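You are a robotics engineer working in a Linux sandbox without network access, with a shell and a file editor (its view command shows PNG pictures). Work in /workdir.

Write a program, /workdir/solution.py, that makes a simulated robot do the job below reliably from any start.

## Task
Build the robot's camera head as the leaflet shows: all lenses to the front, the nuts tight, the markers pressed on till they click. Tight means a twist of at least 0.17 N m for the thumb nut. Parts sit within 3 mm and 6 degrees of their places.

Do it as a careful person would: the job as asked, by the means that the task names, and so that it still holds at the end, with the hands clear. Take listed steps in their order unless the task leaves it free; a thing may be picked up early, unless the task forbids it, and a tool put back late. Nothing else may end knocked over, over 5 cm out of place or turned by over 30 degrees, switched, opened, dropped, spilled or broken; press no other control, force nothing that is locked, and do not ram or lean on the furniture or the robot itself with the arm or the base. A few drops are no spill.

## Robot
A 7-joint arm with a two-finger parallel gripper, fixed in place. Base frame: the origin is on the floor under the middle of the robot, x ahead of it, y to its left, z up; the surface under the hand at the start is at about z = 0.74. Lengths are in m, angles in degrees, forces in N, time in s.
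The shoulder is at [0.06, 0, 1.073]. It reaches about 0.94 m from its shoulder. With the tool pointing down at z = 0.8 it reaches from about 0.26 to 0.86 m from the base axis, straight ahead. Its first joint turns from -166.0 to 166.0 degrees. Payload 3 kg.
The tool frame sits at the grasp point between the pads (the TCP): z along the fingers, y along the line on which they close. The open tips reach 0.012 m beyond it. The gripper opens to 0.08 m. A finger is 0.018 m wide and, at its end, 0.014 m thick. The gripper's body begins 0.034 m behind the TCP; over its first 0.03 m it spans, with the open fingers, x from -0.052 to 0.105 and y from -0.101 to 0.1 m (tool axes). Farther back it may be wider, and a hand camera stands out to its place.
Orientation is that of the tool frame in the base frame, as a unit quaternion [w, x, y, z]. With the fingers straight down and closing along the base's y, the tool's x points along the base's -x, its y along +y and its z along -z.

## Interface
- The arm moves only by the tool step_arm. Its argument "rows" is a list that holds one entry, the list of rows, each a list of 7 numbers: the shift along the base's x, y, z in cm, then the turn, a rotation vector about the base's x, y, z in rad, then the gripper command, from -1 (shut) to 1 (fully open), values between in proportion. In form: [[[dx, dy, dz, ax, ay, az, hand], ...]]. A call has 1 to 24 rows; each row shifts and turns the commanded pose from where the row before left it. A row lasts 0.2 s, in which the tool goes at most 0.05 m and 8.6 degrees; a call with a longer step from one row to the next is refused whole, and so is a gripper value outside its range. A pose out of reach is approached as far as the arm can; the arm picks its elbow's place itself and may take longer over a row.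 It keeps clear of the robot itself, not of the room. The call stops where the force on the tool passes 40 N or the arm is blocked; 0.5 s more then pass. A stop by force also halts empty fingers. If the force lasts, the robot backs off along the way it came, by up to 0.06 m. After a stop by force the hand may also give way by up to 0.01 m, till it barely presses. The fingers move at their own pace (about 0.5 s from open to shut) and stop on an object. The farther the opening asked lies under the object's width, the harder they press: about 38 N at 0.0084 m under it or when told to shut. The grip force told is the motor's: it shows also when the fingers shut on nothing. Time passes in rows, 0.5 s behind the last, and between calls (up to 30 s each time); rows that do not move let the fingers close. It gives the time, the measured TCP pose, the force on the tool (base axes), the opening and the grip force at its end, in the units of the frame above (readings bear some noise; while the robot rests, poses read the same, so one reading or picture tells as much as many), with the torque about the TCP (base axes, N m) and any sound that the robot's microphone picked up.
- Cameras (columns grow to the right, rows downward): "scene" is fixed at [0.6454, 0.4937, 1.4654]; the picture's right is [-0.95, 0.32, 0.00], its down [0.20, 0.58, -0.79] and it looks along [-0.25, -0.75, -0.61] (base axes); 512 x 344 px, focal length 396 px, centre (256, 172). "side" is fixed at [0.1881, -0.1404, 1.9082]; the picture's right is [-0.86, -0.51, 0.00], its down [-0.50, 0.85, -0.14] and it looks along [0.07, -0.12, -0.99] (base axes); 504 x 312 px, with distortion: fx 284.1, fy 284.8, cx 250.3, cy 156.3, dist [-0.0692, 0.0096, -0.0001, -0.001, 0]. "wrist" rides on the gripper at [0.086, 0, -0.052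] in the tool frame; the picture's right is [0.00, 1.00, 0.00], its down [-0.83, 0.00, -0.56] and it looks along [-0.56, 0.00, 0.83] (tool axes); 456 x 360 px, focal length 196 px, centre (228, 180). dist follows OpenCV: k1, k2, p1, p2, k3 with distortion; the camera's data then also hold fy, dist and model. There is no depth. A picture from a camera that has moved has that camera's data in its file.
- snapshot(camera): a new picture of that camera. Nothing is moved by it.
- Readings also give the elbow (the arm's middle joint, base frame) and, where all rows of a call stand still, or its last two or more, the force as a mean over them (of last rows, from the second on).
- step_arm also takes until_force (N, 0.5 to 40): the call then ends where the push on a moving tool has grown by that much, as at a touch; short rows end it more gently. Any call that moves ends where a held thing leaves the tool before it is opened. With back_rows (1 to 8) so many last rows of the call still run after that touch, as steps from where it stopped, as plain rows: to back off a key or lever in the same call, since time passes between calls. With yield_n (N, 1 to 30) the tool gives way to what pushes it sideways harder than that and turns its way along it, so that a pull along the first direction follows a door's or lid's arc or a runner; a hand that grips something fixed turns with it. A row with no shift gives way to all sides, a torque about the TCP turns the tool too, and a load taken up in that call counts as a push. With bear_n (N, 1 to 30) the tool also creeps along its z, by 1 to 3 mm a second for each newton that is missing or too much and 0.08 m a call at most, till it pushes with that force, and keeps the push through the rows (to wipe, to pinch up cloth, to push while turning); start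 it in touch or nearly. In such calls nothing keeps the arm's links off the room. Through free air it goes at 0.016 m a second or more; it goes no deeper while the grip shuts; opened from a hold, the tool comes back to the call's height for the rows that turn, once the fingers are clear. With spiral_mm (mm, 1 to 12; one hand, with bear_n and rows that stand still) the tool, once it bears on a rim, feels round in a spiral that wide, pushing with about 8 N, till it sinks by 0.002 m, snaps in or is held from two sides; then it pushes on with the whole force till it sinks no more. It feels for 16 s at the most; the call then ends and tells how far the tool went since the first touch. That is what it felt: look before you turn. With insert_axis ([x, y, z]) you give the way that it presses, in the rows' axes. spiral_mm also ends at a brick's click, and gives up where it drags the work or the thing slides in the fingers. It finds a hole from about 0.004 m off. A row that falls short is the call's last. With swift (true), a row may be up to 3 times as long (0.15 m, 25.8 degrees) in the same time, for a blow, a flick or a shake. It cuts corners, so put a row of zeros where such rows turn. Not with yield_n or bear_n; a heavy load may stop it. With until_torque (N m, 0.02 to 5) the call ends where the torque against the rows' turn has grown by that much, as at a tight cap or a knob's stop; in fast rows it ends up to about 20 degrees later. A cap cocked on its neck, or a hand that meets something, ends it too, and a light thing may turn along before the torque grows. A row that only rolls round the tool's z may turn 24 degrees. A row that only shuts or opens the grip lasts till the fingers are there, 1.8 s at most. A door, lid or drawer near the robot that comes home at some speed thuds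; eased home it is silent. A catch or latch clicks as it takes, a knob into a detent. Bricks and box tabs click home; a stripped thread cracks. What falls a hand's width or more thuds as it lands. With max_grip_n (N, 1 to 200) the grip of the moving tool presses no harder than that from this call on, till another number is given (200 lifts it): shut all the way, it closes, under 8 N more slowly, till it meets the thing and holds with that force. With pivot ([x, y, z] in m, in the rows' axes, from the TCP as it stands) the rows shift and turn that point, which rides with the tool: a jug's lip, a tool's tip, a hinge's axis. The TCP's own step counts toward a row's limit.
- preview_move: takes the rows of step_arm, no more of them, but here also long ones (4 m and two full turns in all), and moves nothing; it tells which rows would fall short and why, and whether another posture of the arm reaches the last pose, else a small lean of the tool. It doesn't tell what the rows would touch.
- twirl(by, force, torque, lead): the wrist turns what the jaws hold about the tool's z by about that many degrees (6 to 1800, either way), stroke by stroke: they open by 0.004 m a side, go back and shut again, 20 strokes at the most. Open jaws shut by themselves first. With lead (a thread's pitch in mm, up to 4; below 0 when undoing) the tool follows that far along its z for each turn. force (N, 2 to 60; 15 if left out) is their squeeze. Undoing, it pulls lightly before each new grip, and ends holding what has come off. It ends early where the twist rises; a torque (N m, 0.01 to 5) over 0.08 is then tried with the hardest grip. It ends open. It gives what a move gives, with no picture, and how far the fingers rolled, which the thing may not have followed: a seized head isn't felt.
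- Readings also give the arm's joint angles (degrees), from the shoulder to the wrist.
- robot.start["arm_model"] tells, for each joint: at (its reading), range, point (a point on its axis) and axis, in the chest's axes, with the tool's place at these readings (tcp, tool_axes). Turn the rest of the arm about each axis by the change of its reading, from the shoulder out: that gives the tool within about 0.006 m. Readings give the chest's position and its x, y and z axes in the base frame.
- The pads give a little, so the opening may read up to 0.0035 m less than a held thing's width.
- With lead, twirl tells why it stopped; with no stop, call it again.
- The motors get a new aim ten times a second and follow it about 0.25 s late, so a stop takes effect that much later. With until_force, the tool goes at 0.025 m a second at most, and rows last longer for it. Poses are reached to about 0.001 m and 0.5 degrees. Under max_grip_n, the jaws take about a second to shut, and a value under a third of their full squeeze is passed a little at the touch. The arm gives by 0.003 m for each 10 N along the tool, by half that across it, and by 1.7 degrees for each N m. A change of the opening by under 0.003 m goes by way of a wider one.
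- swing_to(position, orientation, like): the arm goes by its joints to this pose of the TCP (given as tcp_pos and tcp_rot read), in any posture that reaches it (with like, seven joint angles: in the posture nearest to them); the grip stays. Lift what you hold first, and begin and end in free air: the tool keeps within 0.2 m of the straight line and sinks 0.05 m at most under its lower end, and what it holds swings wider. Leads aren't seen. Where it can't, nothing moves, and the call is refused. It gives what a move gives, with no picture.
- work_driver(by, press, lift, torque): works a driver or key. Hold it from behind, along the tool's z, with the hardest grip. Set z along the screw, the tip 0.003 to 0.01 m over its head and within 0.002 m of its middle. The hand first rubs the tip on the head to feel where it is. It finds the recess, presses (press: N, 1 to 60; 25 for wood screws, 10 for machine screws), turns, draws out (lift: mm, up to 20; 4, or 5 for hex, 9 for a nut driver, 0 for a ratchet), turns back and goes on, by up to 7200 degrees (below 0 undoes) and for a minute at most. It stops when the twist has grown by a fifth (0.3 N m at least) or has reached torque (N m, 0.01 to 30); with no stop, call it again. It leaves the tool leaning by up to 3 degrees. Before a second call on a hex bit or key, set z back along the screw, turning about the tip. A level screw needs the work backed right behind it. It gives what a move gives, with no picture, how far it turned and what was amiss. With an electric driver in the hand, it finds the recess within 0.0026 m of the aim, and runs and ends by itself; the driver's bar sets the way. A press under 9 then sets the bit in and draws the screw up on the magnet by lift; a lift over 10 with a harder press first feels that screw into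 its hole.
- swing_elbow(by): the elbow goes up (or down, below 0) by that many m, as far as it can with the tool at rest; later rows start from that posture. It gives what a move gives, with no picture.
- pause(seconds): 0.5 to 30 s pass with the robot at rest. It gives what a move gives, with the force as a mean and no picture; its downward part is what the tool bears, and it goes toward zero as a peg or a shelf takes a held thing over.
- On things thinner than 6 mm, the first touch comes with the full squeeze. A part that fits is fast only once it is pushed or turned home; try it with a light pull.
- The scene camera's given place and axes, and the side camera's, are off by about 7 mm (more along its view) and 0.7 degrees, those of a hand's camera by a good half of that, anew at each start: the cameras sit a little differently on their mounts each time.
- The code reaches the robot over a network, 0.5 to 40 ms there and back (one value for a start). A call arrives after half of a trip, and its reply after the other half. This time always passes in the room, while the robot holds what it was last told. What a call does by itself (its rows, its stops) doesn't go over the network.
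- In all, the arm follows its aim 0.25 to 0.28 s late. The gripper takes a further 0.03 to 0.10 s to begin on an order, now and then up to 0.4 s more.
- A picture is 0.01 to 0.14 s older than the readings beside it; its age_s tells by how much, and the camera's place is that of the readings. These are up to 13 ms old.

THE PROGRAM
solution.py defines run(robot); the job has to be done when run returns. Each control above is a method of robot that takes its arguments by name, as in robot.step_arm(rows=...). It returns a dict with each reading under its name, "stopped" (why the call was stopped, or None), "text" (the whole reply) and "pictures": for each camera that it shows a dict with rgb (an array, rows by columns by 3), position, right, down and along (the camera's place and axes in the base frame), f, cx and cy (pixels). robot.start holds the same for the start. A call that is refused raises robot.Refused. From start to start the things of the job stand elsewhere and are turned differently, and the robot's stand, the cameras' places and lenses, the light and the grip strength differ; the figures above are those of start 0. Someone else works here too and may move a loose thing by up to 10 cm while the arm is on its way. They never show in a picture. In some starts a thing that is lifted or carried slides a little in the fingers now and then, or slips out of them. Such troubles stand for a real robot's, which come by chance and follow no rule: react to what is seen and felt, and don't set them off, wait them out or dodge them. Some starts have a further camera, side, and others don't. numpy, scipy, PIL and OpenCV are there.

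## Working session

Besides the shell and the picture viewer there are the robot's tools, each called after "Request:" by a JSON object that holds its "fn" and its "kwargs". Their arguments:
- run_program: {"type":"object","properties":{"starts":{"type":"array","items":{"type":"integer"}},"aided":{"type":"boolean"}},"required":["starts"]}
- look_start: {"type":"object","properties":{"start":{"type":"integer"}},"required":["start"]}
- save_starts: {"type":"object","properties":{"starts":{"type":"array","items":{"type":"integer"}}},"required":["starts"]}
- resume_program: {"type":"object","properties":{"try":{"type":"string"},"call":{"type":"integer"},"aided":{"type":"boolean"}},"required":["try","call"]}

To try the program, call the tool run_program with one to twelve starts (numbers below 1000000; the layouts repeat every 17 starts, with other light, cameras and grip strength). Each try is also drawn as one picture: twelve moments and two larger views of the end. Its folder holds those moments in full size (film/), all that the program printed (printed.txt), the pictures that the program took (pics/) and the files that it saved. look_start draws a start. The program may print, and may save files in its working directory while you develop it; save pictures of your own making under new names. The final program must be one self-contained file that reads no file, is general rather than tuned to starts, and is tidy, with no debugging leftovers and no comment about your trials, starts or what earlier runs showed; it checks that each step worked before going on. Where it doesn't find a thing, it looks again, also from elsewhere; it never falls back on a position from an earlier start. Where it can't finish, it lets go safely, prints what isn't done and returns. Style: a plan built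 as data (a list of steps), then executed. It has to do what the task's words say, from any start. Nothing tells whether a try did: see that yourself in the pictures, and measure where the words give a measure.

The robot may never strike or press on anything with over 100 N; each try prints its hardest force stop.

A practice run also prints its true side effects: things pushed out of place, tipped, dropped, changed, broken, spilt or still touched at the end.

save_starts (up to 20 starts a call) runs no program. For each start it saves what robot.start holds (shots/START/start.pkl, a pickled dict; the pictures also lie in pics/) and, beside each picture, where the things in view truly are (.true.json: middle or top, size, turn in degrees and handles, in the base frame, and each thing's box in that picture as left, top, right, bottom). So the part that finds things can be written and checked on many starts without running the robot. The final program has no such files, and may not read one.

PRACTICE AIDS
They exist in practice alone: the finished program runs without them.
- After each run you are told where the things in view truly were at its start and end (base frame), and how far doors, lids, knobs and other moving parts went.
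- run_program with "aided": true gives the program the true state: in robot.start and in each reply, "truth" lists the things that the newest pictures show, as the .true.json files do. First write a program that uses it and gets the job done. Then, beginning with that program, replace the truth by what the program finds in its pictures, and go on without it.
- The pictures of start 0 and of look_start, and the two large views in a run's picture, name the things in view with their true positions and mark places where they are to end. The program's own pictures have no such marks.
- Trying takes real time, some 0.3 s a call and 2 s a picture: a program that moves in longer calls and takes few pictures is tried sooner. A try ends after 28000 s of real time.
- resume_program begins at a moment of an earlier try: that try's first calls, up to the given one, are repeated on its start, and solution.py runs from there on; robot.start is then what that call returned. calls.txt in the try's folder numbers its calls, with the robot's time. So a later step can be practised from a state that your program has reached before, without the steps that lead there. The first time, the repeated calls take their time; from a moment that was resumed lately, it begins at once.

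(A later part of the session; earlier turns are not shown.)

Request:
{"fn": "run_program", "kwargs": {"starts": [120,121,122,123,124,125,126,127,128,129,130,131], "aided": true}}

```text
start 120: the program ran to its end; ended at 1355 s after 709 calls; force stops 0; side effects: none; picture: runs/033_start120/film.png
truly, at the start (base frame, m): head base middle [0.534, 0.01, 0.793], turned 168.0 degrees; blue camera middle [0.565, 0.148, 0.756], turned -64.0 degrees; blue camera middle [0.53, 0.245, 0.756], turned -69.0 degrees; orange camera middle [0.625, 0.322, 0.757], turned 42.0 degrees; circuit board middle [0.333, 0.206, 0.751], turned 119.0 degrees; spacer middle [0.348, 0.313, 0.761], turned 132.0 degrees; spacer middle [0.499, 0.357, 0.761], turned 164.0 degrees; spacer middle [0.509, 0.143, 0.761], turned 87.0 degrees; spacer middle [0.674, 0.162, 0.761], turned -146.0 degrees; top plate middle [0.613, -0.293, 0.768], turned -107.0 degrees; depth sensor middle [0.569, -0.497, 0.753], turned -24.0 degrees; yellow lamp middle [0.384, -0.352, 0.755], turned -176.0 degrees; yellow lamp middle [0.365, -0.432, 0.755], turned -112.0 degrees; thumb nut middle [0.427, -0.127, 0.747], turned 124.0 degrees; thumb nut middle [0.417, -0.215, 0.747], turned -80.0 degrees; thumb nut middle [0.421, -0.292, 0.747], turned -75.0 degrees
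truly, at the end (base frame, m): head base middle [0.532, 0.01, 0.793], turned 169.0 degrees; blue camera middle [0.476, 0.048, 0.802], turned 169.0 degrees; blue camera middle [0.598, 0.025, 0.802], turned 169.0 degrees; orange camera middle [0.536, 0.03, 0.803], turned 169.0 degrees; circuit board middle [0.527, -0.018, 0.797], turned 169.0 degrees; spacer middle [0.42, -0.001, 0.807], turned -18.0 degrees; spacer middle [0.633, -0.041, 0.807], turned 119.0 degrees; spacer middle [0.432, 0.062, 0.807], turned -166.0 degrees; spacer middle [0.645, 0.021, 0.807], turned -155.0 degrees; top plate middle [0.533, 0.011, 0.836], turned 169.0 degrees; depth sensor middle [0.535, 0.022, 0.847], turned 169.0 degrees; yellow lamp middle [0.616, -0.003, 0.849], turned 169.0 degrees; yellow lamp middle [0.45, 0.028, 0.849], turned 170.0 degrees; thumb nut middle [0.632, -0.042, 0.847], turned 173.0 degrees; thumb nut middle [0.644, 0.021, 0.847], turned -62.0 degrees; thumb nut middle [0.42, -0.001, 0.847], turned -19.0 degrees
END at 1355 s

start 121: the program ran to its end; ended at 1246 s after 665 calls; force stops 0; side effects: none; picture: runs/033_start121/film.png
truly, at the start (base frame, m): head base middle [0.442, 0.537, 0.793], turned -32.0 degrees; blue camera middle [0.328, 0.69, 0.756], turned -50.0 degrees; blue camera middle [0.269, 0.754, 0.756], turned -79.0 degrees; orange camera middle [0.212, 0.84, 0.757], turned -20.0 degrees; circuit board middle [0.031, 0.765, 0.751], turned 87.0 degrees; spacer middle [0.129, 0.455, 0.761], turned 87.0 degrees; spacer middle [0.285, 0.505, 0.761], turned -62.0 degrees; spacer middle [0.179, 0.428, 0.761], turned 51.0 degrees; spacer middle [0.063, 0.585, 0.761], turned -20.0 degrees; top plate middle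 [0.644, 0.332, 0.768], turned -56.0 degrees; depth sensor middle [0.328, 0.391, 0.753], turned -173.0 degrees; yellow lamp middle [0.578, 0.058, 0.755], turned -28.0 degrees; yellow lamp middle [0.423, 0.313, 0.755], turned -66.0 degrees; thumb nut middle [0.353, 0.306, 0.747], turned -100.0 degrees; thumb nut middle [0.507, 0.304, 0.747], turned 31.0 degrees; thumb nut middle [0.536, 0.255, 0.747], turned -62.0 degrees
truly, at the end (base frame, m): head base middle [0.441, 0.537, 0.793], turned -31.0 degrees; blue camera middle [0.48, 0.481, 0.802], turned -31.0 degrees; blue camera middle [0.375, 0.546, 0.802], turned -32.0 degrees; orange camera middle [0.431, 0.519, 0.803], turned -32.0 degrees; circuit board middle [0.455, 0.561, 0.797], turned -31.0 degrees; spacer middle [0.366, 0.62, 0.807], turned 71.0 degrees; spacer middle [0.516, 0.453, 0.807], turned -48.0 degrees; spacer middle [0.333, 0.566, 0.807], turned 34.0 degrees; spacer middle [0.55, 0.507, 0.807], turned -142.0 degrees; top plate middle [0.441, 0.536, 0.836], turned -31.0 degrees; depth sensor middle [0.435, 0.527, 0.847], turned -32.0 degrees; yellow lamp middle [0.512, 0.49, 0.849], turned -32.0 degrees; yellow lamp middle [0.369, 0.578, 0.849], turned -31.0 degrees; thumb nut middle [0.366, 0.62, 0.847], turned -89.0 degrees; thumb nut middle [0.55, 0.508, 0.847], turned 16.0 degrees; thumb nut middle [0.516, 0.453, 0.847], turned -105.0 degrees
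END at 1246 s

start 122: the program ran to its end; ended at 1250 s after 639 calls; force stops 0; side effects: none; picture: runs/033_start122/film.png
truly, at the start (base frame, m): head base middle [0.481, 0.376, 0.793], turned 37.0 degrees; blue camera middle [0.413, 0.508, 0.756], turned 19.0 degrees; blue camera middle [0.284, 0.615, 0.756], turned -106.0 degrees; orange camera middle [0.42, 0.656, 0.757], turned -71.0 degrees; circuit board middle [0.183, 0.649, 0.751], turned 3.0 degrees; spacer middle [0.293, 0.303, 0.761], turned -148.0 degrees; spacer middle [0.477, 0.579, 0.761], turned -161.0 degrees; spacer middle [0.15, 0.49, 0.761], turned -125.0 degrees; spacer middle [0.477, 0.706, 0.761], turned 79.0 degrees; top plate middle [0.779, 0.227, 0.768], turned -54.0 degrees; depth sensor middle [0.595, 0.261, 0.753], turned -34.0 degrees; yellow lamp middle [0.563, 0.059, 0.755], turned 50.0 degrees; yellow lamp middle [0.763, 0.106, 0.755], turned -23.0 degrees; thumb nut middle [0.459, 0.159, 0.747], turned -25.0 degrees; thumb nut middle [0.523, 0.13, 0.747], turned -13.0 degrees; thumb nut middle [0.534, 0.21, 0.747], turned -80.0 degrees
truly, at the end (base frame, m): head base middle [0.481, 0.375, 0.793], turned 37.0 degrees; blue camera middle [0.448, 0.316, 0.802], turned 37.0 degrees; blue camera middle [0.547, 0.391, 0.802], turned 37.0 degrees; orange camera middle [0.494, 0.359, 0.803], turned 37.0 degrees; circuit board middle [0.465, 0.397, 0.797], turned 37.0 degrees; spacer middle [0.415, 0.284, 0.807], turned -141.0 degrees; spacer middle [0.587, 0.415, 0.807], turned -154.0 degrees; spacer middle [0.376, 0.335, 0.807], turned -178.0 degrees; spacer middle [0.548, 0.466, 0.807], turned 150.0 degrees; top plate middle [0.482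, 0.375, 0.836], turned 37.0 degrees; depth sensor middle [0.489, 0.366, 0.847], turned 37.0 degrees; yellow lamp middle [0.416, 0.323, 0.849], turned 37.0 degrees; yellow lamp middle [0.55, 0.424, 0.849], turned 37.0 degrees; thumb nut middle [0.548, 0.466, 0.847], turned -2.0 degrees; thumb nut middle [0.415, 0.285, 0.847], turned 14.0 degrees; thumb nut middle [0.587, 0.415, 0.847], turned -101.0 degrees
END at 1250 s

start 123: the program ran to its end; ended at 1007 s after 525 calls; force stops 1, the hardest at 40 N; side effects: none; picture: runs/033_start123/film.png
truly, at the start (base frame, m): head base middle [0.487, 0.016, 0.793], turned 177.0 degrees; blue camera middle [0.604, 0.165, 0.756], turned -66.0 degrees; blue camera middle [0.621, 0.334, 0.756], turned 117.0 degrees; orange camera middle [0.564, 0.44, 0.757], turned -78.0 degrees; circuit board middle [0.516, 0.315, 0.751], turned -86.0 degrees; spacer middle [0.334, 0.17, 0.761], turned 148.0 degrees; spacer middle [0.72, 0.363, 0.761], turned -147.0 degrees; spacer middle [0.451, 0.125, 0.761], turned -158.0 degrees; spacer middle [0.4, 0.535, 0.761], turned 53.0 degrees; top plate middle [0.584, -0.246, 0.768], turned -84.0 degrees; depth sensor middle [0.312, 0.005, 0.753], turned 78.0 degrees; yellow lamp middle [0.342, -0.126, 0.755], turned 114.0 degrees; yellow lamp middle [0.422, -0.294, 0.755], turned 168.0 degrees; thumb nut middle [0.407, -0.095, 0.747], turned -92.0 degrees; thumb nut middle [0.468, -0.152, 0.747], turned -58.0 degrees; thumb nut middle [0.339, -0.173, 0.747], turned -74.0 degrees
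truly, at the end (base frame, m): head base middle [0.485, 0.016, 0.793], turned 178.0 degrees; blue camera middle [0.424, 0.046, 0.802], turned 178.0 degrees; blue camera middle [0.548, 0.04, 0.802], turned 178.0 degrees; orange camera middle [0.486, 0.036, 0.803], turned 178.0 degrees; circuit board middle [0.484, -0.012, 0.797], turned -2.0 degrees; spacer middle [0.595, 0.043, 0.807], turned -162.0 degrees; spacer middle [0.376, -0.011, 0.807], turned -34.0 degrees; spacer middle [0.379, 0.052, 0.807], turned -24.0 degrees; top plate middle [0.485, 0.017, 0.836], turned 178.0 degrees; depth sensor middle [0.485, 0.027, 0.847], turned 178.0 degrees; yellow lamp middle [0.4, 0.021, 0.849], turned 178.0 degrees; yellow lamp middle [0.568, 0.014, 0.849], turned 178.0 degrees; thumb nut middle [0.378, 0.052, 0.847], turned -69.0 degrees; thumb nut middle [0.592, -0.02, 0.847], turned 0.0 degrees; thumb nut middle [0.376, -0.012, 0.847], turned -71.0 degrees; thumb nut middle [0.594, 0.044, 0.847], turned 99.0 degrees
END at 1007 s

start 124: the program ran to its end; ended at 1380 s after 677 calls; force stops 0; side effects: none; picture: runs/033_start124/film.png
truly, at the start (base frame, m): head base middle [0.541, 0.379, 0.793], turned -46.0 degrees; blue camera middle [0.375, 0.506, 0.756], turned -58.0 degrees; blue camera middle [0.482, 0.577, 0.756], turned -94.0 degrees; orange camera middle [0.281, 0.545, 0.757], turned -10.0 degrees; circuit board middle [0.275, 0.713, 0.751], turned 49.0 degrees; spacer middle [0.176, 0.426, 0.761], turned 74.0 degrees; spacer middle [0.318, 0.588, 0.761], turned 44.0 degrees; spacer middle [0.568, 0.509, 0.761], turned -85.0 degrees; spacer middle [0.476, 0.24, 0.761], turned -140.0 degrees; top plate middle [0.818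, 0.179, 0.768], turned -39.0 degrees; depth sensor middle [0.803, -0.023, 0.753], turned 141.0 degrees; yellow lamp middle [0.497, 0.153, 0.755], turned -64.0 degrees; yellow lamp middle [0.557, 0.185, 0.755], turned -12.0 degrees; thumb nut middle [0.527, 0.221, 0.747], turned -22.0 degrees; thumb nut middle [0.654, 0.174, 0.747], turned -12.0 degrees; thumb nut middle [0.642, 0.066, 0.747], turned -10.0 degrees
truly, at the end (base frame, m): head base middle [0.541, 0.378, 0.793], turned -45.0 degrees; blue camera middle [0.478, 0.403, 0.802], turned -45.0 degrees; blue camera middle [0.565, 0.316, 0.802], turned -45.0 degrees; orange camera middle [0.526, 0.364, 0.803], turned -46.0 degrees; circuit board middle [0.561, 0.397, 0.797], turned -46.0 degrees; spacer middle [0.487, 0.477, 0.807], turned 44.0 degrees; spacer middle [0.594, 0.278, 0.807], turned 18.0 degrees; spacer middle [0.64, 0.324, 0.807], turned -78.0 degrees; spacer middle [0.442, 0.432, 0.807], turned -113.0 degrees; top plate middle [0.541, 0.378, 0.836], turned -46.0 degrees; depth sensor middle [0.532, 0.37, 0.847], turned -46.0 degrees; yellow lamp middle [0.48, 0.437, 0.849], turned -46.0 degrees; yellow lamp middle [0.598, 0.317, 0.849], turned -46.0 degrees; thumb nut middle [0.639, 0.324, 0.847], turned -67.0 degrees; thumb nut middle [0.442, 0.432, 0.847], turned -100.0 degrees; thumb nut middle [0.594, 0.279, 0.847], turned 17.0 degrees
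GAVE UP left long marker | there was no way to grip the long marker
END at 1380 s

start 125: the program ran to its end; ended at 988 s after 511 calls; force stops 0; side effects: none; picture: runs/033_start125/film.png
truly, at the start (base frame, m): head base middle [0.601, 0.408, 0.793], turned -128.0 degrees; blue camera middle [0.546, 0.595, 0.756], turned 120.0 degrees; blue camera middle [0.519, 0.494, 0.756], turned -43.0 degrees; orange camera middle [0.478, 0.731, 0.757], turned -69.0 degrees; circuit board middle [0.214, 0.57, 0.751], turned -124.0 degrees; spacer middle [0.287, 0.531, 0.761], turned -89.0 degrees; spacer middle [0.367, 0.711, 0.761], turned -32.0 degrees; spacer middle [0.4, 0.663, 0.761], turned 100.0 degrees; spacer middle [0.373, 0.515, 0.761], turned -130.0 degrees; top plate middle [0.861, 0.205, 0.768], turned -49.0 degrees; depth sensor middle [0.459, 0.244, 0.753], turned -44.0 degrees; yellow lamp middle [0.72, -0.047, 0.755], turned -165.0 degrees; yellow lamp middle [0.761, 0.372, 0.755], turned 163.0 degrees; thumb nut middle [0.645, 0.22, 0.747], turned 61.0 degrees; thumb nut middle [0.563, 0.153, 0.747], turned 66.0 degrees; thumb nut middle [0.727, 0.104, 0.747], turned -32.0 degrees
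truly, at the end (base frame, m): head base middle [0.6, 0.406, 0.793], turned -128.0 degrees; blue camera middle [0.54, 0.374, 0.802], turned -128.0 degrees; blue camera middle [0.617, 0.472, 0.802], turned -129.0 degrees; orange camera middle [0.584, 0.419, 0.803], turned -128.0 degrees; circuit board middle [0.622, 0.388, 0.797], turned -128.0 degrees; spacer middle [0.558, 0.302, 0.807], turned -121.0 degrees; spacer middle [0.508, 0.341, 0.807], turned -55.0 degrees; spacer middle [0.692, 0.471, 0.807], turned 76.0 degrees; spacer middle [0.642, 0.511, 0.807], turned -167.0 degrees; top plate middle [0.599, 0.407, 0.836], turned -128.0 degrees; depth sensor middle [0.591, 0.414, 0.847], turned -128.0 degrees; yellow lamp middle [0.65, 0.474, 0.849], turned -128.0 degrees; yellow lamp middle [0.546, 0.342, 0.849], turned -128.0 degrees; thumb nut middle [0.558, 0.301, 0.847], turned -3.0 degrees; thumb nut middle [0.642, 0.511, 0.847], turned 89.0 degrees; thumb nut middle [0.508, 0.341, 0.847], turned -55.0 degrees
END at 988 s

start 126: the program ran to its end; ended at 2829 s after 1028 calls; force stops 0; side effects: ch depth on the floor; picture: runs/033_start126/film.png
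truly, at the start (base frame, m): head base middle [0.501, 0.398, 0.793], turned 149.0 degrees; blue camera middle [0.413, 0.588, 0.756], turned -43.0 degrees; blue camera middle [0.372, 0.621, 0.756], turned -37.0 degrees; orange camera middle [0.324, 0.682, 0.757], turned 68.0 degrees; circuit board middle [0.261, 0.769, 0.751], turned -5.0 degrees; spacer middle [0.422, 0.687, 0.761], turned -48.0 degrees; spacer middle [0.304, 0.485, 0.769], turned 172.0 degrees; spacer middle [0.22, 0.388, 0.761], turned -67.0 degrees; spacer middle [0.213, 0.664, 0.761], turned 43.0 degrees; top plate middle [0.742, 0.198, 0.768], turned -58.0 degrees; depth sensor middle [0.34, 0.248, 0.753], turned 125.0 degrees; yellow lamp middle [0.487, 0.209, 0.755], turned -18.0 degrees; yellow lamp middle [0.571, 0.149, 0.755], turned -97.0 degrees; thumb nut middle [0.535, 0.192, 0.747], turned -60.0 degrees; thumb nut middle [0.474, 0.151, 0.747], turned -21.0 degrees; thumb nut middle [0.555, 0.022, 0.747], turned -63.0 degrees
truly, at the end (base frame, m): head base middle [0.5, 0.395, 0.793], turned 148.0 degrees; blue camera middle [0.461, 0.451, 0.802], turned 148.0 degrees; blue camera middle [0.567, 0.386, 0.802], turned 149.0 degrees; orange camera middle [0.51, 0.412, 0.803], turned 148.0 degrees; circuit board middle [0.485, 0.372, 0.797], turned -33.0 degrees; spacer middle [0.574, 0.311, 0.807], turned -82.0 degrees; spacer middle [0.392, 0.426, 0.807], turned 172.0 degrees; spacer middle [0.426, 0.48, 0.807], turned -87.0 degrees; spacer middle [0.609, 0.365, 0.807], turned 38.0 degrees; top plate middle [0.5, 0.395, 0.836], turned 148.0 degrees; depth sensor middle [0.162, 0.056, 0.013], turned -85.0 degrees; yellow lamp middle [0.572, 0.35, 0.849], turned 148.0 degrees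; yellow lamp middle [0.429, 0.441, 0.849], turned 148.0 degrees; thumb nut middle [0.391, 0.426, 0.847], turned -122.0 degrees; thumb nut middle [0.574, 0.311, 0.847], turned 6.0 degrees; thumb nut middle [0.608, 0.365, 0.847], turned -55.0 degrees
GAVE UP depth sensor | the depth sensor is nowhere to be seen
END at 2829 s

start 127: the program ran to its end; ended at 1911 s after 902 calls; force stops 1, the hardest at 40 N; side effects: none; picture: runs/033_start127/film.png
truly, at the start (base frame, m): head base middle [0.435, 0.415, 0.793], turned -42.0 degrees; blue camera middle [0.342, 0.604, 0.756], turned -47.0 degrees; blue camera middle [0.393, 0.722, 0.756], turned -34.0 degrees; orange camera middle [0.245, 0.749, 0.757], turned 152.0 degrees; circuit board middle [0.27, 0.566, 0.751], turned -69.0 degrees; spacer middle [0.427, 0.604, 0.761], turned 115.0 degrees; spacer middle [0.235, 0.36, 0.761], turned 103.0 degrees; spacer middle [0.244, 0.309, 0.761], turned 39.0 degrees; spacer middle [0.103, 0.6, 0.761], turned -177.0 degrees; top plate middle [0.665, 0.258, 0.768], turned -45.0 degrees; depth sensor middle [0.568, 0.243, 0.753], turned -47.0 degrees; yellow lamp middle [0.322, 0.325, 0.755], turned 154.0 degrees; yellow lamp middle [0.637, 0.175, 0.755], turned -50.0 degrees; thumb nut middle [0.368, 0.219, 0.747], turned 137.0 degrees; thumb nut middle [0.492, 0.149, 0.747], turned 74.0 degrees; thumb nut middle [0.512, 0.236, 0.747], turned -63.0 degrees
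truly, at the end (base frame, m): head base middle [0.434, 0.413, 0.793], turned -42.0 degrees; blue camera middle [0.37, 0.435, 0.802], turned -42.0 degrees; blue camera middle [0.462, 0.352, 0.802], turned -42.0 degrees; orange camera middle [0.421, 0.398, 0.803], turned -42.0 degrees; circuit board middle [0.453, 0.434, 0.797], turned 138.0 degrees; spacer middle [0.375, 0.509, 0.807], turned 128.0 degrees; spacer middle [0.493, 0.318, 0.807], turned 61.0 degrees; spacer middle [0.333, 0.461, 0.807], turned 42.0 degrees; spacer middle [0.536, 0.366, 0.807], turned 129.0 degrees; top plate middle [0.434, 0.413, 0.836], turned -42.0 degrees; depth sensor middle [0.427, 0.405, 0.847], turned -42.0 degrees; yellow lamp middle [0.496, 0.356, 0.849], turned -42.0 degrees; yellow lamp middle [0.371, 0.468, 0.849], turned -42.0 degrees; thumb nut middle [0.493, 0.318, 0.847], turned 144.0 degrees; thumb nut middle [0.375, 0.509, 0.847], turned 130.0 degrees; thumb nut middle [0.536, 0.365, 0.847], turned -63.0 degrees
END at 1911 s

start 128: the program ran to its end; ended at 1304 s after 655 calls; force stops 0; side effects: none; picture: runs/033_start128/film.png
truly, at the start (base frame, m): head base middle [0.091, 0.548, 0.793], turned -179.0 degrees; blue camera middle [-0.064, 0.531, 0.756], turned 179.0 degrees; blue camera middle [-0.083, 0.643, 0.756], turned -4.0 degrees; orange camera middle [-0.209, 0.53, 0.757], turned -16.0 degrees; circuit board middle [0.184, 0.36, 0.751], turned -75.0 degrees; spacer middle [-0.339, 0.582, 0.761], turned -143.0 degrees; spacer middle [-0.264, 0.427, 0.761], turned 23.0 degrees; spacer middle [-0.293, 0.292, 0.761], turned -167.0 degrees; spacer middle [0.078, 0.313, 0.761], turned 160.0 degrees; top plate middle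 [0.457, 0.539, 0.768], turned -6.0 degrees; depth sensor middle [0.32, 0.303, 0.753], turned 164.0 degrees; yellow lamp middle [0.325, 0.751, 0.755], turned 150.0 degrees; yellow lamp middle [0.452, 0.293, 0.755], turned 168.0 degrees; thumb nut middle [0.255, 0.445, 0.747], turned 71.0 degrees; thumb nut middle [0.374, 0.441, 0.747], turned -31.0 degrees; thumb nut middle [0.447, 0.447, 0.747], turned -145.0 degrees
truly, at the end (base frame, m): head base middle [0.092, 0.547, 0.793], turned -180.0 degrees; blue camera middle [0.031, 0.574, 0.802], turned -179.0 degrees; blue camera middle [0.154, 0.575, 0.802], turned -180.0 degrees; orange camera middle [0.093, 0.567, 0.803], turned -180.0 degrees; circuit board middle [0.092, 0.519, 0.797], turned 180.0 degrees; spacer middle [0.201, 0.516, 0.807], turned 174.0 degrees; spacer middle [-0.016, 0.579, 0.807], turned -6.0 degrees; spacer middle [-0.016, 0.514, 0.807], turned 147.0 degrees; top plate middle [0.092, 0.548, 0.836], turned -180.0 degrees; depth sensor middle [0.092, 0.559, 0.847], turned -180.0 degrees; yellow lamp middle [0.007, 0.549, 0.849], turned -180.0 degrees; yellow lamp middle [0.176, 0.551, 0.849], turned 180.0 degrees; thumb nut middle [-0.015, 0.515, 0.847], turned 162.0 degrees; thumb nut middle [-0.016, 0.579, 0.847], turned -2.0 degrees; thumb nut middle [0.201, 0.516, 0.847], turned -170.0 degrees; thumb nut middle [0.2, 0.58, 0.847], turned -10.0 degrees
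END at 1304 s

start 129: the program ran to its end; ended at 497 s after 266 calls; force stops 0; side effects: ch roof is still touched; picture: runs/033_start129/film.png
truly, at the start (base frame, m): head base middle [0.316, 0.42, 0.793], turned 29.0 degrees; blue camera middle [0.267, 0.647, 0.756], turned -25.0 degrees; blue camera middle [0.195, 0.691, 0.756], turned 18.0 degrees; orange camera middle [0.285, 0.77, 0.757], turned 46.0 degrees; circuit board middle [0.037, 0.729, 0.751], turned -55.0 degrees; spacer middle [0.169, 0.784, 0.761], turned -118.0 degrees; spacer middle [-0.015, 0.555, 0.761], turned -140.0 degrees; spacer middle [0.213, 0.267, 0.761], turned 171.0 degrees; spacer middle [0.223, 0.593, 0.761], turned 53.0 degrees; top plate middle [0.551, 0.251, 0.768], turned -22.0 degrees; depth sensor middle [0.35, 0.136, 0.753], turned -5.0 degrees; yellow lamp middle [0.601, 0.041, 0.755], turned -145.0 degrees; yellow lamp middle [0.519, 0.01, 0.755], turned -63.0 degrees; thumb nut middle [0.274, 0.206, 0.747], turned -66.0 degrees; thumb nut middle [0.359, 0.24, 0.747], turned -47.0 degrees; thumb nut middle [0.441, 0.166, 0.747], turned -51.0 degrees
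truly, at the end (base frame, m): head base middle [0.316, 0.42, 0.793], turned 29.0 degrees; blue camera middle [0.384, 0.426, 0.802], turned 29.0 degrees; blue camera middle [0.275, 0.366, 0.802], turned 29.0 degrees; orange camera middle [0.326, 0.402, 0.803], turned 29.0 degrees; circuit board middle [0.303, 0.444, 0.797], turned -151.0 degrees; spacer middle [0.206, 0.395, 0.807], turned -111.0 degrees; spacer middle [0.396, 0.5, 0.807], turned -174.0 degrees; spacer middle [0.427, 0.444, 0.807], turned 140.0 degrees; spacer middle [0.238, 0.34, 0.807], turned 21.0 degrees; top plate middle [0.254, 0.39, 0.869], turned 31.0 degrees; depth sensor middle [0.35, 0.136, 0.753], turned -5.0 degrees; yellow lamp middle [0.601, 0.041, 0.755], turned -145.0 degrees; yellow lamp middle [0.519, 0.01, 0.755], turned -63.0 degrees; thumb nut middle [0.274, 0.206, 0.747], turned -66.0 degrees; thumb nut middle [0.359, 0.24, 0.747], turned -47.0 degrees; thumb nut middle [0.441, 0.166, 0.747], turned -51.0 degrees
GAVE UP top plate | there is no place to put the top plate down
END at 497 s

start 130: the program ran to its end; ended at 2606 s after 1052 calls; force stops 0; side effects: ch depth on the floor; picture: runs/033_start130/film.png
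truly, at the start (base frame, m): head base middle [0.403, 0.445, 0.793], turned -45.0 degrees; blue camera middle [0.333, 0.621, 0.756], turned -58.0 degrees; blue camera middle [0.292, 0.682, 0.756], turned -34.0 degrees; orange camera middle [0.186, 0.74, 0.757], turned -28.0 degrees; circuit board middle [0.235, 0.37, 0.751], turned 17.0 degrees; spacer middle [0.221, 0.661, 0.761], turned -152.0 degrees; spacer middle [0.102, 0.448, 0.761], turned -62.0 degrees; spacer middle [0.344, 0.313, 0.761], turned 77.0 degrees; spacer middle [0.52, 0.537, 0.761], turned 45.0 degrees; top plate middle [0.629, 0.301, 0.768], turned -40.0 degrees; depth sensor middle [0.391, 0.204, 0.753], turned 137.0 degrees; yellow lamp middle [0.619, 0.068, 0.755], turned -20.0 degrees; yellow lamp middle [0.528, 0.21, 0.755], turned 176.0 degrees; thumb nut middle [0.38, 0.293, 0.747], turned -42.0 degrees; thumb nut middle [0.459, 0.25, 0.747], turned 118.0 degrees; thumb nut middle [0.443, 0.088, 0.747], turned -40.0 degrees
truly, at the end (base frame, m): head base middle [0.402, 0.443, 0.793], turned -47.0 degrees; blue camera middle [0.424, 0.38, 0.802], turned -48.0 degrees; blue camera middle [0.341, 0.471, 0.802], turned -47.0 degrees; orange camera middle [0.388, 0.43, 0.803], turned -48.0 degrees; circuit board middle [0.423, 0.462, 0.797], turned -47.0 degrees; spacer middle [0.306, 0.501, 0.807], turned -170.0 degrees; spacer middle [0.452, 0.343, 0.807], turned 69.0 degrees; spacer middle [0.499, 0.386, 0.807], turned 43.0 degrees; top plate middle [0.402, 0.443, 0.836], turned -47.0 degrees; depth sensor middle [0.194, 0.082, 0.012], turned -115.0 degrees; yellow lamp middle [0.458, 0.379, 0.849], turned -48.0 degrees; yellow lamp middle [0.345, 0.503, 0.849], turned -47.0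 degrees; thumb nut middle [0.499, 0.385, 0.847], turned -115.0 degrees; thumb nut middle [0.353, 0.545, 0.847], turned 145.0 degrees; thumb nut middle [0.305, 0.501, 0.847], turned 46.0 degrees; thumb nut middle [0.451, 0.342, 0.847], turned -39.0 degrees
GAVE UP depth sensor | the depth sensor is nowhere to be seen
END at 2606 s

start 131: the program ran to its end; ended at 1263 s after 659 calls; force stops 0; side effects: none; picture: runs/033_start131/film.png
truly, at the start (base frame, m): head base middle [0.403, 0.445, 0.793], turned -45.0 degrees; blue camera middle [0.24, 0.57, 0.756], turned -72.0 degrees; blue camera middle [0.292, 0.716, 0.756], turned -77.0 degrees; orange camera middle [0.107, 0.661, 0.757], turned -12.0 degrees; circuit board middle [0.29, 0.291, 0.751], turned 163.0 degrees; spacer middle [0.333, 0.354, 0.761], turned -98.0 degrees; spacer middle [0.092, 0.725, 0.761], turned -162.0 degrees; spacer middle [0.243, 0.683, 0.761], turned -16.0 degrees; spacer middle [0.139, 0.569, 0.761], turned 66.0 degrees; top plate middle [0.648, 0.262, 0.768], turned -44.0 degrees; depth sensor middle [0.376, 0.198, 0.753], turned -40.0 degrees; yellow lamp middle [0.525, 0.528, 0.755], turned -56.0 degrees; yellow lamp middle [0.691, 0.371, 0.755], turned -55.0 degrees; thumb nut middle [0.502, 0.227, 0.747], turned -134.0 degrees; thumb nut middle [0.451, 0.145, 0.747], turned -59.0 degrees; thumb nut middle [0.502, 0.294, 0.747], turned -45.0 degrees
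truly, at the end (base frame, m): head base middle [0.403, 0.445, 0.793], turned -45.0 degrees; blue camera middle [0.34, 0.47, 0.802], turned -45.0 degrees; blue camera middle [0.428, 0.382, 0.802], turned -45.0 degrees; orange camera middle [0.388, 0.431, 0.803], turned -45.0 degrees; circuit board middle [0.422, 0.465, 0.797], turned 135.0 degrees; spacer middle [0.503, 0.391, 0.807], turned -68.0 degrees; spacer middle [0.349, 0.544, 0.807], turned 171.0 degrees; spacer middle [0.303, 0.499, 0.807], turned -31.0 degrees; spacer middle [0.457, 0.347, 0.807], turned 35.0 degrees; top plate middle [0.402, 0.445, 0.836], turned -45.0 degrees; depth sensor middle [0.394, 0.437, 0.847], turned -45.0 degrees; yellow lamp middle [0.461, 0.384, 0.849], turned -45.0 degrees; yellow lamp middle [0.342, 0.503, 0.849], turned -45.0 degrees; thumb nut middle [0.304, 0.499, 0.847], turned -52.0 degrees; thumb nut middle [0.457, 0.346, 0.847], turned -101.0 degrees; thumb nut middle [0.502, 0.392, 0.847], turned -135.0 degrees
END at 1263 s
```

```bash
cd /workdir && ls runs | tail -20 && for s in 123 124 126 127 129 130; do echo "=== $s"; grep -nE "DEVDROP|MISHAP|GAVE UP|BUG" runs/033_start$s/log.txt | cut -c1-220; done
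```

```text
032_start108
032_start109
032_start112
032_start113
032_start114
032_start115
032_start116
032_start117
033_start120
033_start121
033_start122
033_start123
033_start124
033_start125
033_start126
033_start127
033_start128
033_start129
033_start130
033_start131
=== 123
286: 363  675.5 DEVDROP long marker [373.1 349.6 809.7|-0.0 -0.0 179.9] row 0 of 8 23
287: 365  677.3 MISHAP the fingers have shut on nothing
=== 124
169: 210  378.5 DEVDROP top plate [566.9 324.1 873.4|0.1 0.1 -44.1] row 17 of 5 22
170: 212  380.6 MISHAP the fingers have shut on nothing
183: 230  424.5 MISHAP the hand met something on its way
295: 376  653.1 DEVDROP long marker [401.3 411.1 905.8|-0.2 0.1 -173.0] row 12 of 8 18
296: 378  654.9 MISHAP the fingers have shut on nothing
304: 400  709.1 MISHAP the long marker can't be made out
308: 412  746.0 MISHAP the long marker can't be made out
315: 433  823.9 MISHAP there was no way to grip the long marker
324: 454  878.2 MISHAP there was no way to grip the long marker
332: 476  939.6 MISHAP there was no way to grip the long marker
341: 497  994.8 MISHAP there was no way to grip the long marker
343: 497  994.8 GAVE UP left long marker
366: 533 1060.9 DEVDROP depth sensor [663.9 276.3 920.6|12.1 12.7 -100.9] row 43 of 11 60
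367: 535 1062.8 MISHAP the fingers have shut on nothing
421: 631 1281.2 DEVDROP lamp [558.4 159.4 923.3|-0.2 -0.4 -68.3] row 22 of 10 31
422: 633 1283.1 MISHAP the fingers have shut on nothing
=== 126
184: 243  502.3 DEVDROP thumb nut [556.4 22.3 861.0|0.0 -0.0 135.0] row 5 of 6 18
185: 245  504.2 MISHAP the fingers have shut on nothing
262: 351  682.3 DEVDROP short marker [324.7 471.7 869.8|0.0 0.1 -158.5] row 8 of 6 17
263: 353  684.2 MISHAP the fingers have shut on nothing
337: 460  871.2 DEVDROP depth sensor [424.3 328.3 948.2|11.2 1.8 135.3] row 17 of 11 28
339: 462  873.1 MISHAP the fingers have shut on nothing
348: 487  960.5 MISHAP the depth sensor can't be made out
353: 499 1014.7 MISHAP the depth sensor can't be made out
360: 519 1093.3 MISHAP the depth sensor can't be made out
365: 533 1157.3 MISHAP the depth sensor can't be made out
371: 549 1234.2 MISHAP the depth sensor can't be made out
377: 573 1313.5 MISHAP the depth sensor can't be made out
382: 587 1371.1 MISHAP the depth sensor can't be made out
389: 615 1471.0 MISHAP the depth sensor can't be made out
395: 631 1535.0 MISHAP the depth sensor can't be made out
400: 649 1606.6 MISHAP the depth sensor can't be made out
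405: 661 1653.8 MISHAP the depth sensor can't be made out
414: 698 1736.2 MISHAP the depth sensor can't be made out
415: 698 1736.2 MISHAP the depth sensor is nowhere to be seen
423: 721 1816.0 MISHAP the depth sensor can't be made out
427: 732 1858.1 MISHAP the depth sensor can't be made out
432: 745 1906.5 MISHAP the depth sensor can't be made out
436: 754 1939.0 MISHAP the depth sensor can't be made out
443: 776 2011.3 MISHAP the depth sensor can't be made out
447: 784 2043.8 MISHAP the depth sensor can't be made out
452: 799 2098.2 MISHAP the depth sensor can't be made out
456: 811 2135.5 MISHAP the depth sensor can't be made out
463: 837 2217.2 MISHAP the depth sensor can't be made out
468: 853 2278.6 MISHAP the depth sensor can't be made out
473: 866 2331.6 MISHAP the depth sensor can't be made out
480: 892 2432.9 MISHAP the depth sensor can't be made out
485: 905 2486.8 MISHAP the depth sensor can't be made out
492: 947 2588.0 MISHAP the depth sensor can't be made out
496: 960 2629.8 MISHAP the depth sensor can't be made out
501: 978 2705.5 MISHAP the depth sensor can't be made out
502: 978 2705.5 MISHAP the depth sensor is nowhere to be seen
504: 978 2705.5 GAVE UP depth sensor
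=== 127
168: 216  382.6 DEVDROP top plate [430.1 359.9 870.2|0.4 -0.1 -42.3] row 13 of 5 16
169: 218  384.6 MISHAP the fingers have shut on nothing
251: 330  568.7 DEVDROP short marker [431.6 438.7 872.5|-0.2 -0.4 -177.3] row 13 of 6 14
252: 332  570.5 MISHAP the fingers have shut on nothing
266: 362  644.0 MISHAP the short marker has slid far in the fingers
269: 363  646.1 MISHAP something lies where the short marker was to be put down
271: 368  656.6 MISHAP the short marker has slid far in the fingers
339: 477  865.9 MISHAP the fingers have shut on nothing
346: 501  919.1 MISHAP the long marker can't be made out
353: 523  969.2 MISHAP the long marker can't be made out
359: 544 1034.1 MISHAP the long marker can't be made out
366: 572 1105.0 MISHAP the long marker can't be made out
371: 585 1146.0 MISHAP the long marker can't be made out
487: 815 1694.3 DEVDROP lamp [321.1 325.3 848.3|0.1 -0.1 153.8] row 3 of 10 38
488: 817 1696.1 MISHAP the fingers have shut on nothing
=== 129
175: 239  439.8 DEVDROP top plate [295.2 476.7 870.1|-0.1 0.2 26.9] row 17 of 5 18
176: 241  441.8 MISHAP the fingers have shut on nothing
190: 266  497.3 MISHAP the top plate has slid far in the fingers
192: 266  497.3 MISHAP there is no place to put the top plate down
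194: 266  497.3 MISHAP there is no place to put the top plate down
196: 266  497.3 MISHAP there is no place to put the top plate down
198: 266  497.3 GAVE UP top plate
=== 130
61:  74  142.3 MISHAP the fingers have shut on nothing
190: 255  484.8 DEVDROP top plate [501.7 371.5 870.9|0.1 0.1 -43.3] row 9 of 5 16
191: 257  486.9 MISHAP the fingers have shut on nothing
250: 334  622.8 DEVDROP thumb nut [459.2 333.0 871.8|0.2 0.1 176.2] row 12 of 7 14
251: 336  624.7 MISHAP the fingers have shut on nothing
280: 385  717.6 MISHAP the fingers have shut on nothing
365: 534 1012.0 DEVDROP long marker [364.0 502.4 893.5|-0.0 0.1 -165.6] row 15 of 8 17
366: 536 1013.9 MISHAP the fingers have shut on nothing
394: 582 1112.5 DEVDROP long marker [274.6 529.1 923.2|0.1 -0.3 -157.2] row 13 of 10 19
395: 584 1114.7 MISHAP the fingers have shut on nothing
425: 642 1233.1 DEVDROP depth sensor [419.3 376.1 926.7|14.1 12.9 -95.7] row 35 of 10 47
426: 644 1235.0 MISHAP the fingers have shut on nothing
436: 673 1321.1 MISHAP the depth sensor can't be made out
443: 695 1427.9 MISHAP the depth sensor can't be made out
450: 721 1526.7 MISHAP the depth sensor can't be made out
454: 733 1569.4 MISHAP the depth sensor can't be made out
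460: 761 1652.1 MISHAP the depth sensor can't be made out
470: 794 1739.9 MISHAP the depth sensor can't be made out
476: 813 1825.8 MISHAP the depth sensor can't be made out
482: 826 1874.0 MISHAP the depth sensor can't be made out
483: 826 1874.0 MISHAP the depth sensor is nowhere to be seen
491: 850 1964.9 MISHAP the depth sensor can't be made out
498: 871 2037.0 MISHAP the depth sensor can't be made out
502: 883 2074.4 MISHAP the depth sensor can't be made out
509: 913 2184.8 MISHAP the depth sensor can't be made out
514: 925 2244.1 MISHAP the depth sensor can't be made out
519: 938 2287.5 MISHAP the depth sensor can't be made out
526: 962 2375.9 MISHAP the depth sensor can't be made out
531: 976 2430.7 MISHAP the depth sensor can't be made out
536:1007 2509.0 MISHAP the depth sensor can't be made out
537:1007 2509.0 MISHAP the depth sensor is nowhere to be seen
539:1007 2509.0 GAVE UP depth sensor
```

```bash
cd /workdir && wc -l src/*.py && cat dev/x4.py
```

```text
   209 src/a_geometry.py
   188 src/b_parts.py
   220 src/c_vision.py
   194 src/d_search.py
   169 src/e_arm.py
   410 src/f_bench.py
   322 src/g_eyes.py
   595 src/h_job.py
  2307 total
Marker: reply has 'heard: snap' (<=8N, last 1mm); ball grip pivots if pressed on pin top at 25N -> seat gently first. Thing.put must re-orthonormalise. pics/ of runs<=019 lost in restart; trace now stores pictures in look_NNN.pkl
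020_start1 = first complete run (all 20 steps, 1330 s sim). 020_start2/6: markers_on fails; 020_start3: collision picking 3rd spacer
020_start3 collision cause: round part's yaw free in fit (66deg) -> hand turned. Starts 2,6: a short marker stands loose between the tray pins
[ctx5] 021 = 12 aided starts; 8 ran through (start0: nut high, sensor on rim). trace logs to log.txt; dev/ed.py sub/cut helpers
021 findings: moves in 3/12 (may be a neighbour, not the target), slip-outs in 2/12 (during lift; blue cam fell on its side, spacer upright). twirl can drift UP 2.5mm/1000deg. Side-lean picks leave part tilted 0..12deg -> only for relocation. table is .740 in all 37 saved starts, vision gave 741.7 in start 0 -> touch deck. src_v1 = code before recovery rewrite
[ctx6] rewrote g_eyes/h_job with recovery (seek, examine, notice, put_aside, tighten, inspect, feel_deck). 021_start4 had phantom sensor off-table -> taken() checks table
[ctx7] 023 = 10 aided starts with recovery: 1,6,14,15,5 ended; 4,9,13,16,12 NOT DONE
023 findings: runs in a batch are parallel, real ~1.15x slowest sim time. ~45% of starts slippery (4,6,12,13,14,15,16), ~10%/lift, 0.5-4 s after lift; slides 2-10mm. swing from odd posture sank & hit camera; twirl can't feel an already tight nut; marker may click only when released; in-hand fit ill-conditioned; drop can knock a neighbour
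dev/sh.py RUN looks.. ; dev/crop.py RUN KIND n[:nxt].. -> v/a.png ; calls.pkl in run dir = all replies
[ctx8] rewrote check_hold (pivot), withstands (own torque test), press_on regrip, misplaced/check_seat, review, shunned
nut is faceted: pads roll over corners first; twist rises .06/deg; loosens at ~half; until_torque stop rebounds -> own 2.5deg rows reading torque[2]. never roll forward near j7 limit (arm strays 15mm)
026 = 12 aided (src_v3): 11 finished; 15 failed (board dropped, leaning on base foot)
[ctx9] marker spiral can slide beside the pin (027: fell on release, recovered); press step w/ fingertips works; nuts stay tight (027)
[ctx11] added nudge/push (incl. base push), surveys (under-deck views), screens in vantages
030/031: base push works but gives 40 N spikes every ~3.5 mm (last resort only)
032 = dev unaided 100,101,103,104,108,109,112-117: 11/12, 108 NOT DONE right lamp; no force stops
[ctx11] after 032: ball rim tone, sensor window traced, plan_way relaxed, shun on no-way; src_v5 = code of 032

# stress: let things fall on the way; no tightening
_R=np.random.default_rng(int(_time.time()*1000)%2**31); _D={'n':Counter()}
_P={'circuit board':.5,'top plate':.6,'depth sensor':.6,'thumb nut':.2,'short marker':.25,'long marker':.25,'lamp':.3}; _PDEF=0
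_cross=Worker.cross
def _c(w,path,boxes,room):
    t=w.held
    if t and not t.tumbled and _R.random()<_P.get(t.kind.name,_PDEF) and not _D.get(id(t)):
        _D[id(t)]=1; arm=w.arm; arm.aim=arm.pose
        rise=straight(arm.pose,reached(path[0]),15*MM); way=[p for a,b in itertools.pairwise([rise[-1],*map(reached,path[::4])]) for p in straight(a,b,45*MM)]
        k=_R.integers(len(rise)) if _R.random()<.3 else len(rise)+_R.integers(max(1,len(way)))
        P=rise+way; arm.follow(P[:k]) if k else None
        arm.opening=arm.width+8; arm.follow(P[k:k+2] or [arm.aim]); _log('DEVDROP',t.kind.name,_ps(t.pose),'row',k,'of',len(rise),len(P))
        arm.follow([arm.aim]*2); arm.grip(0); raise Mishap('dev: still held')
    _D[id(t)]=1
    _cross(w,path,boxes,room)
Worker.cross=_c
def _t(w,step): w.fitted(step)[0].steps.append(step.name)
Worker.tighten=_t

def _run(robot):
    worker, setbacks, troubled = Worker(robot), Counter(), False
    def open_steps(): return [step for step in PLAN if step.name not in worker.done()]
    while open_steps():
        step = open_steps()[0]
        try:
            if troubled: worker.recover()
            getattr(worker, step.action)(step); troubled = False; print("done:", step.name)
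        except Exception as mishap:
            troubled = True; setbacks[step.name] += 1; print(f"setback at {step.name}: {mishap}")
            if setbacks[step.name]>=5 or 'nowhere' in str(mishap) and setbacks[step.name]>=3:
                _B.print('GAVE UP',step.name,'|',mishap); _log('GAVE UP',step.name)
                if step.kind is TOP_PLATE or step.action=='inspect' or setbacks[step.name]>7: break
                i=PLAN.index(step); worker.checked+=[step.name]+[PLAN[i+1].name]*(PLAN[i+1].action in('tighten','press'))+['check the lower deck','check the upper deck']
                with contextlib.suppress(Exception): worker.free_hand()
                worker.bench.things=[t for t in worker.bench.things if not((t.lost or t.tumbled) and not t.seated and not t.kind.big and t is not worker.held)]
```

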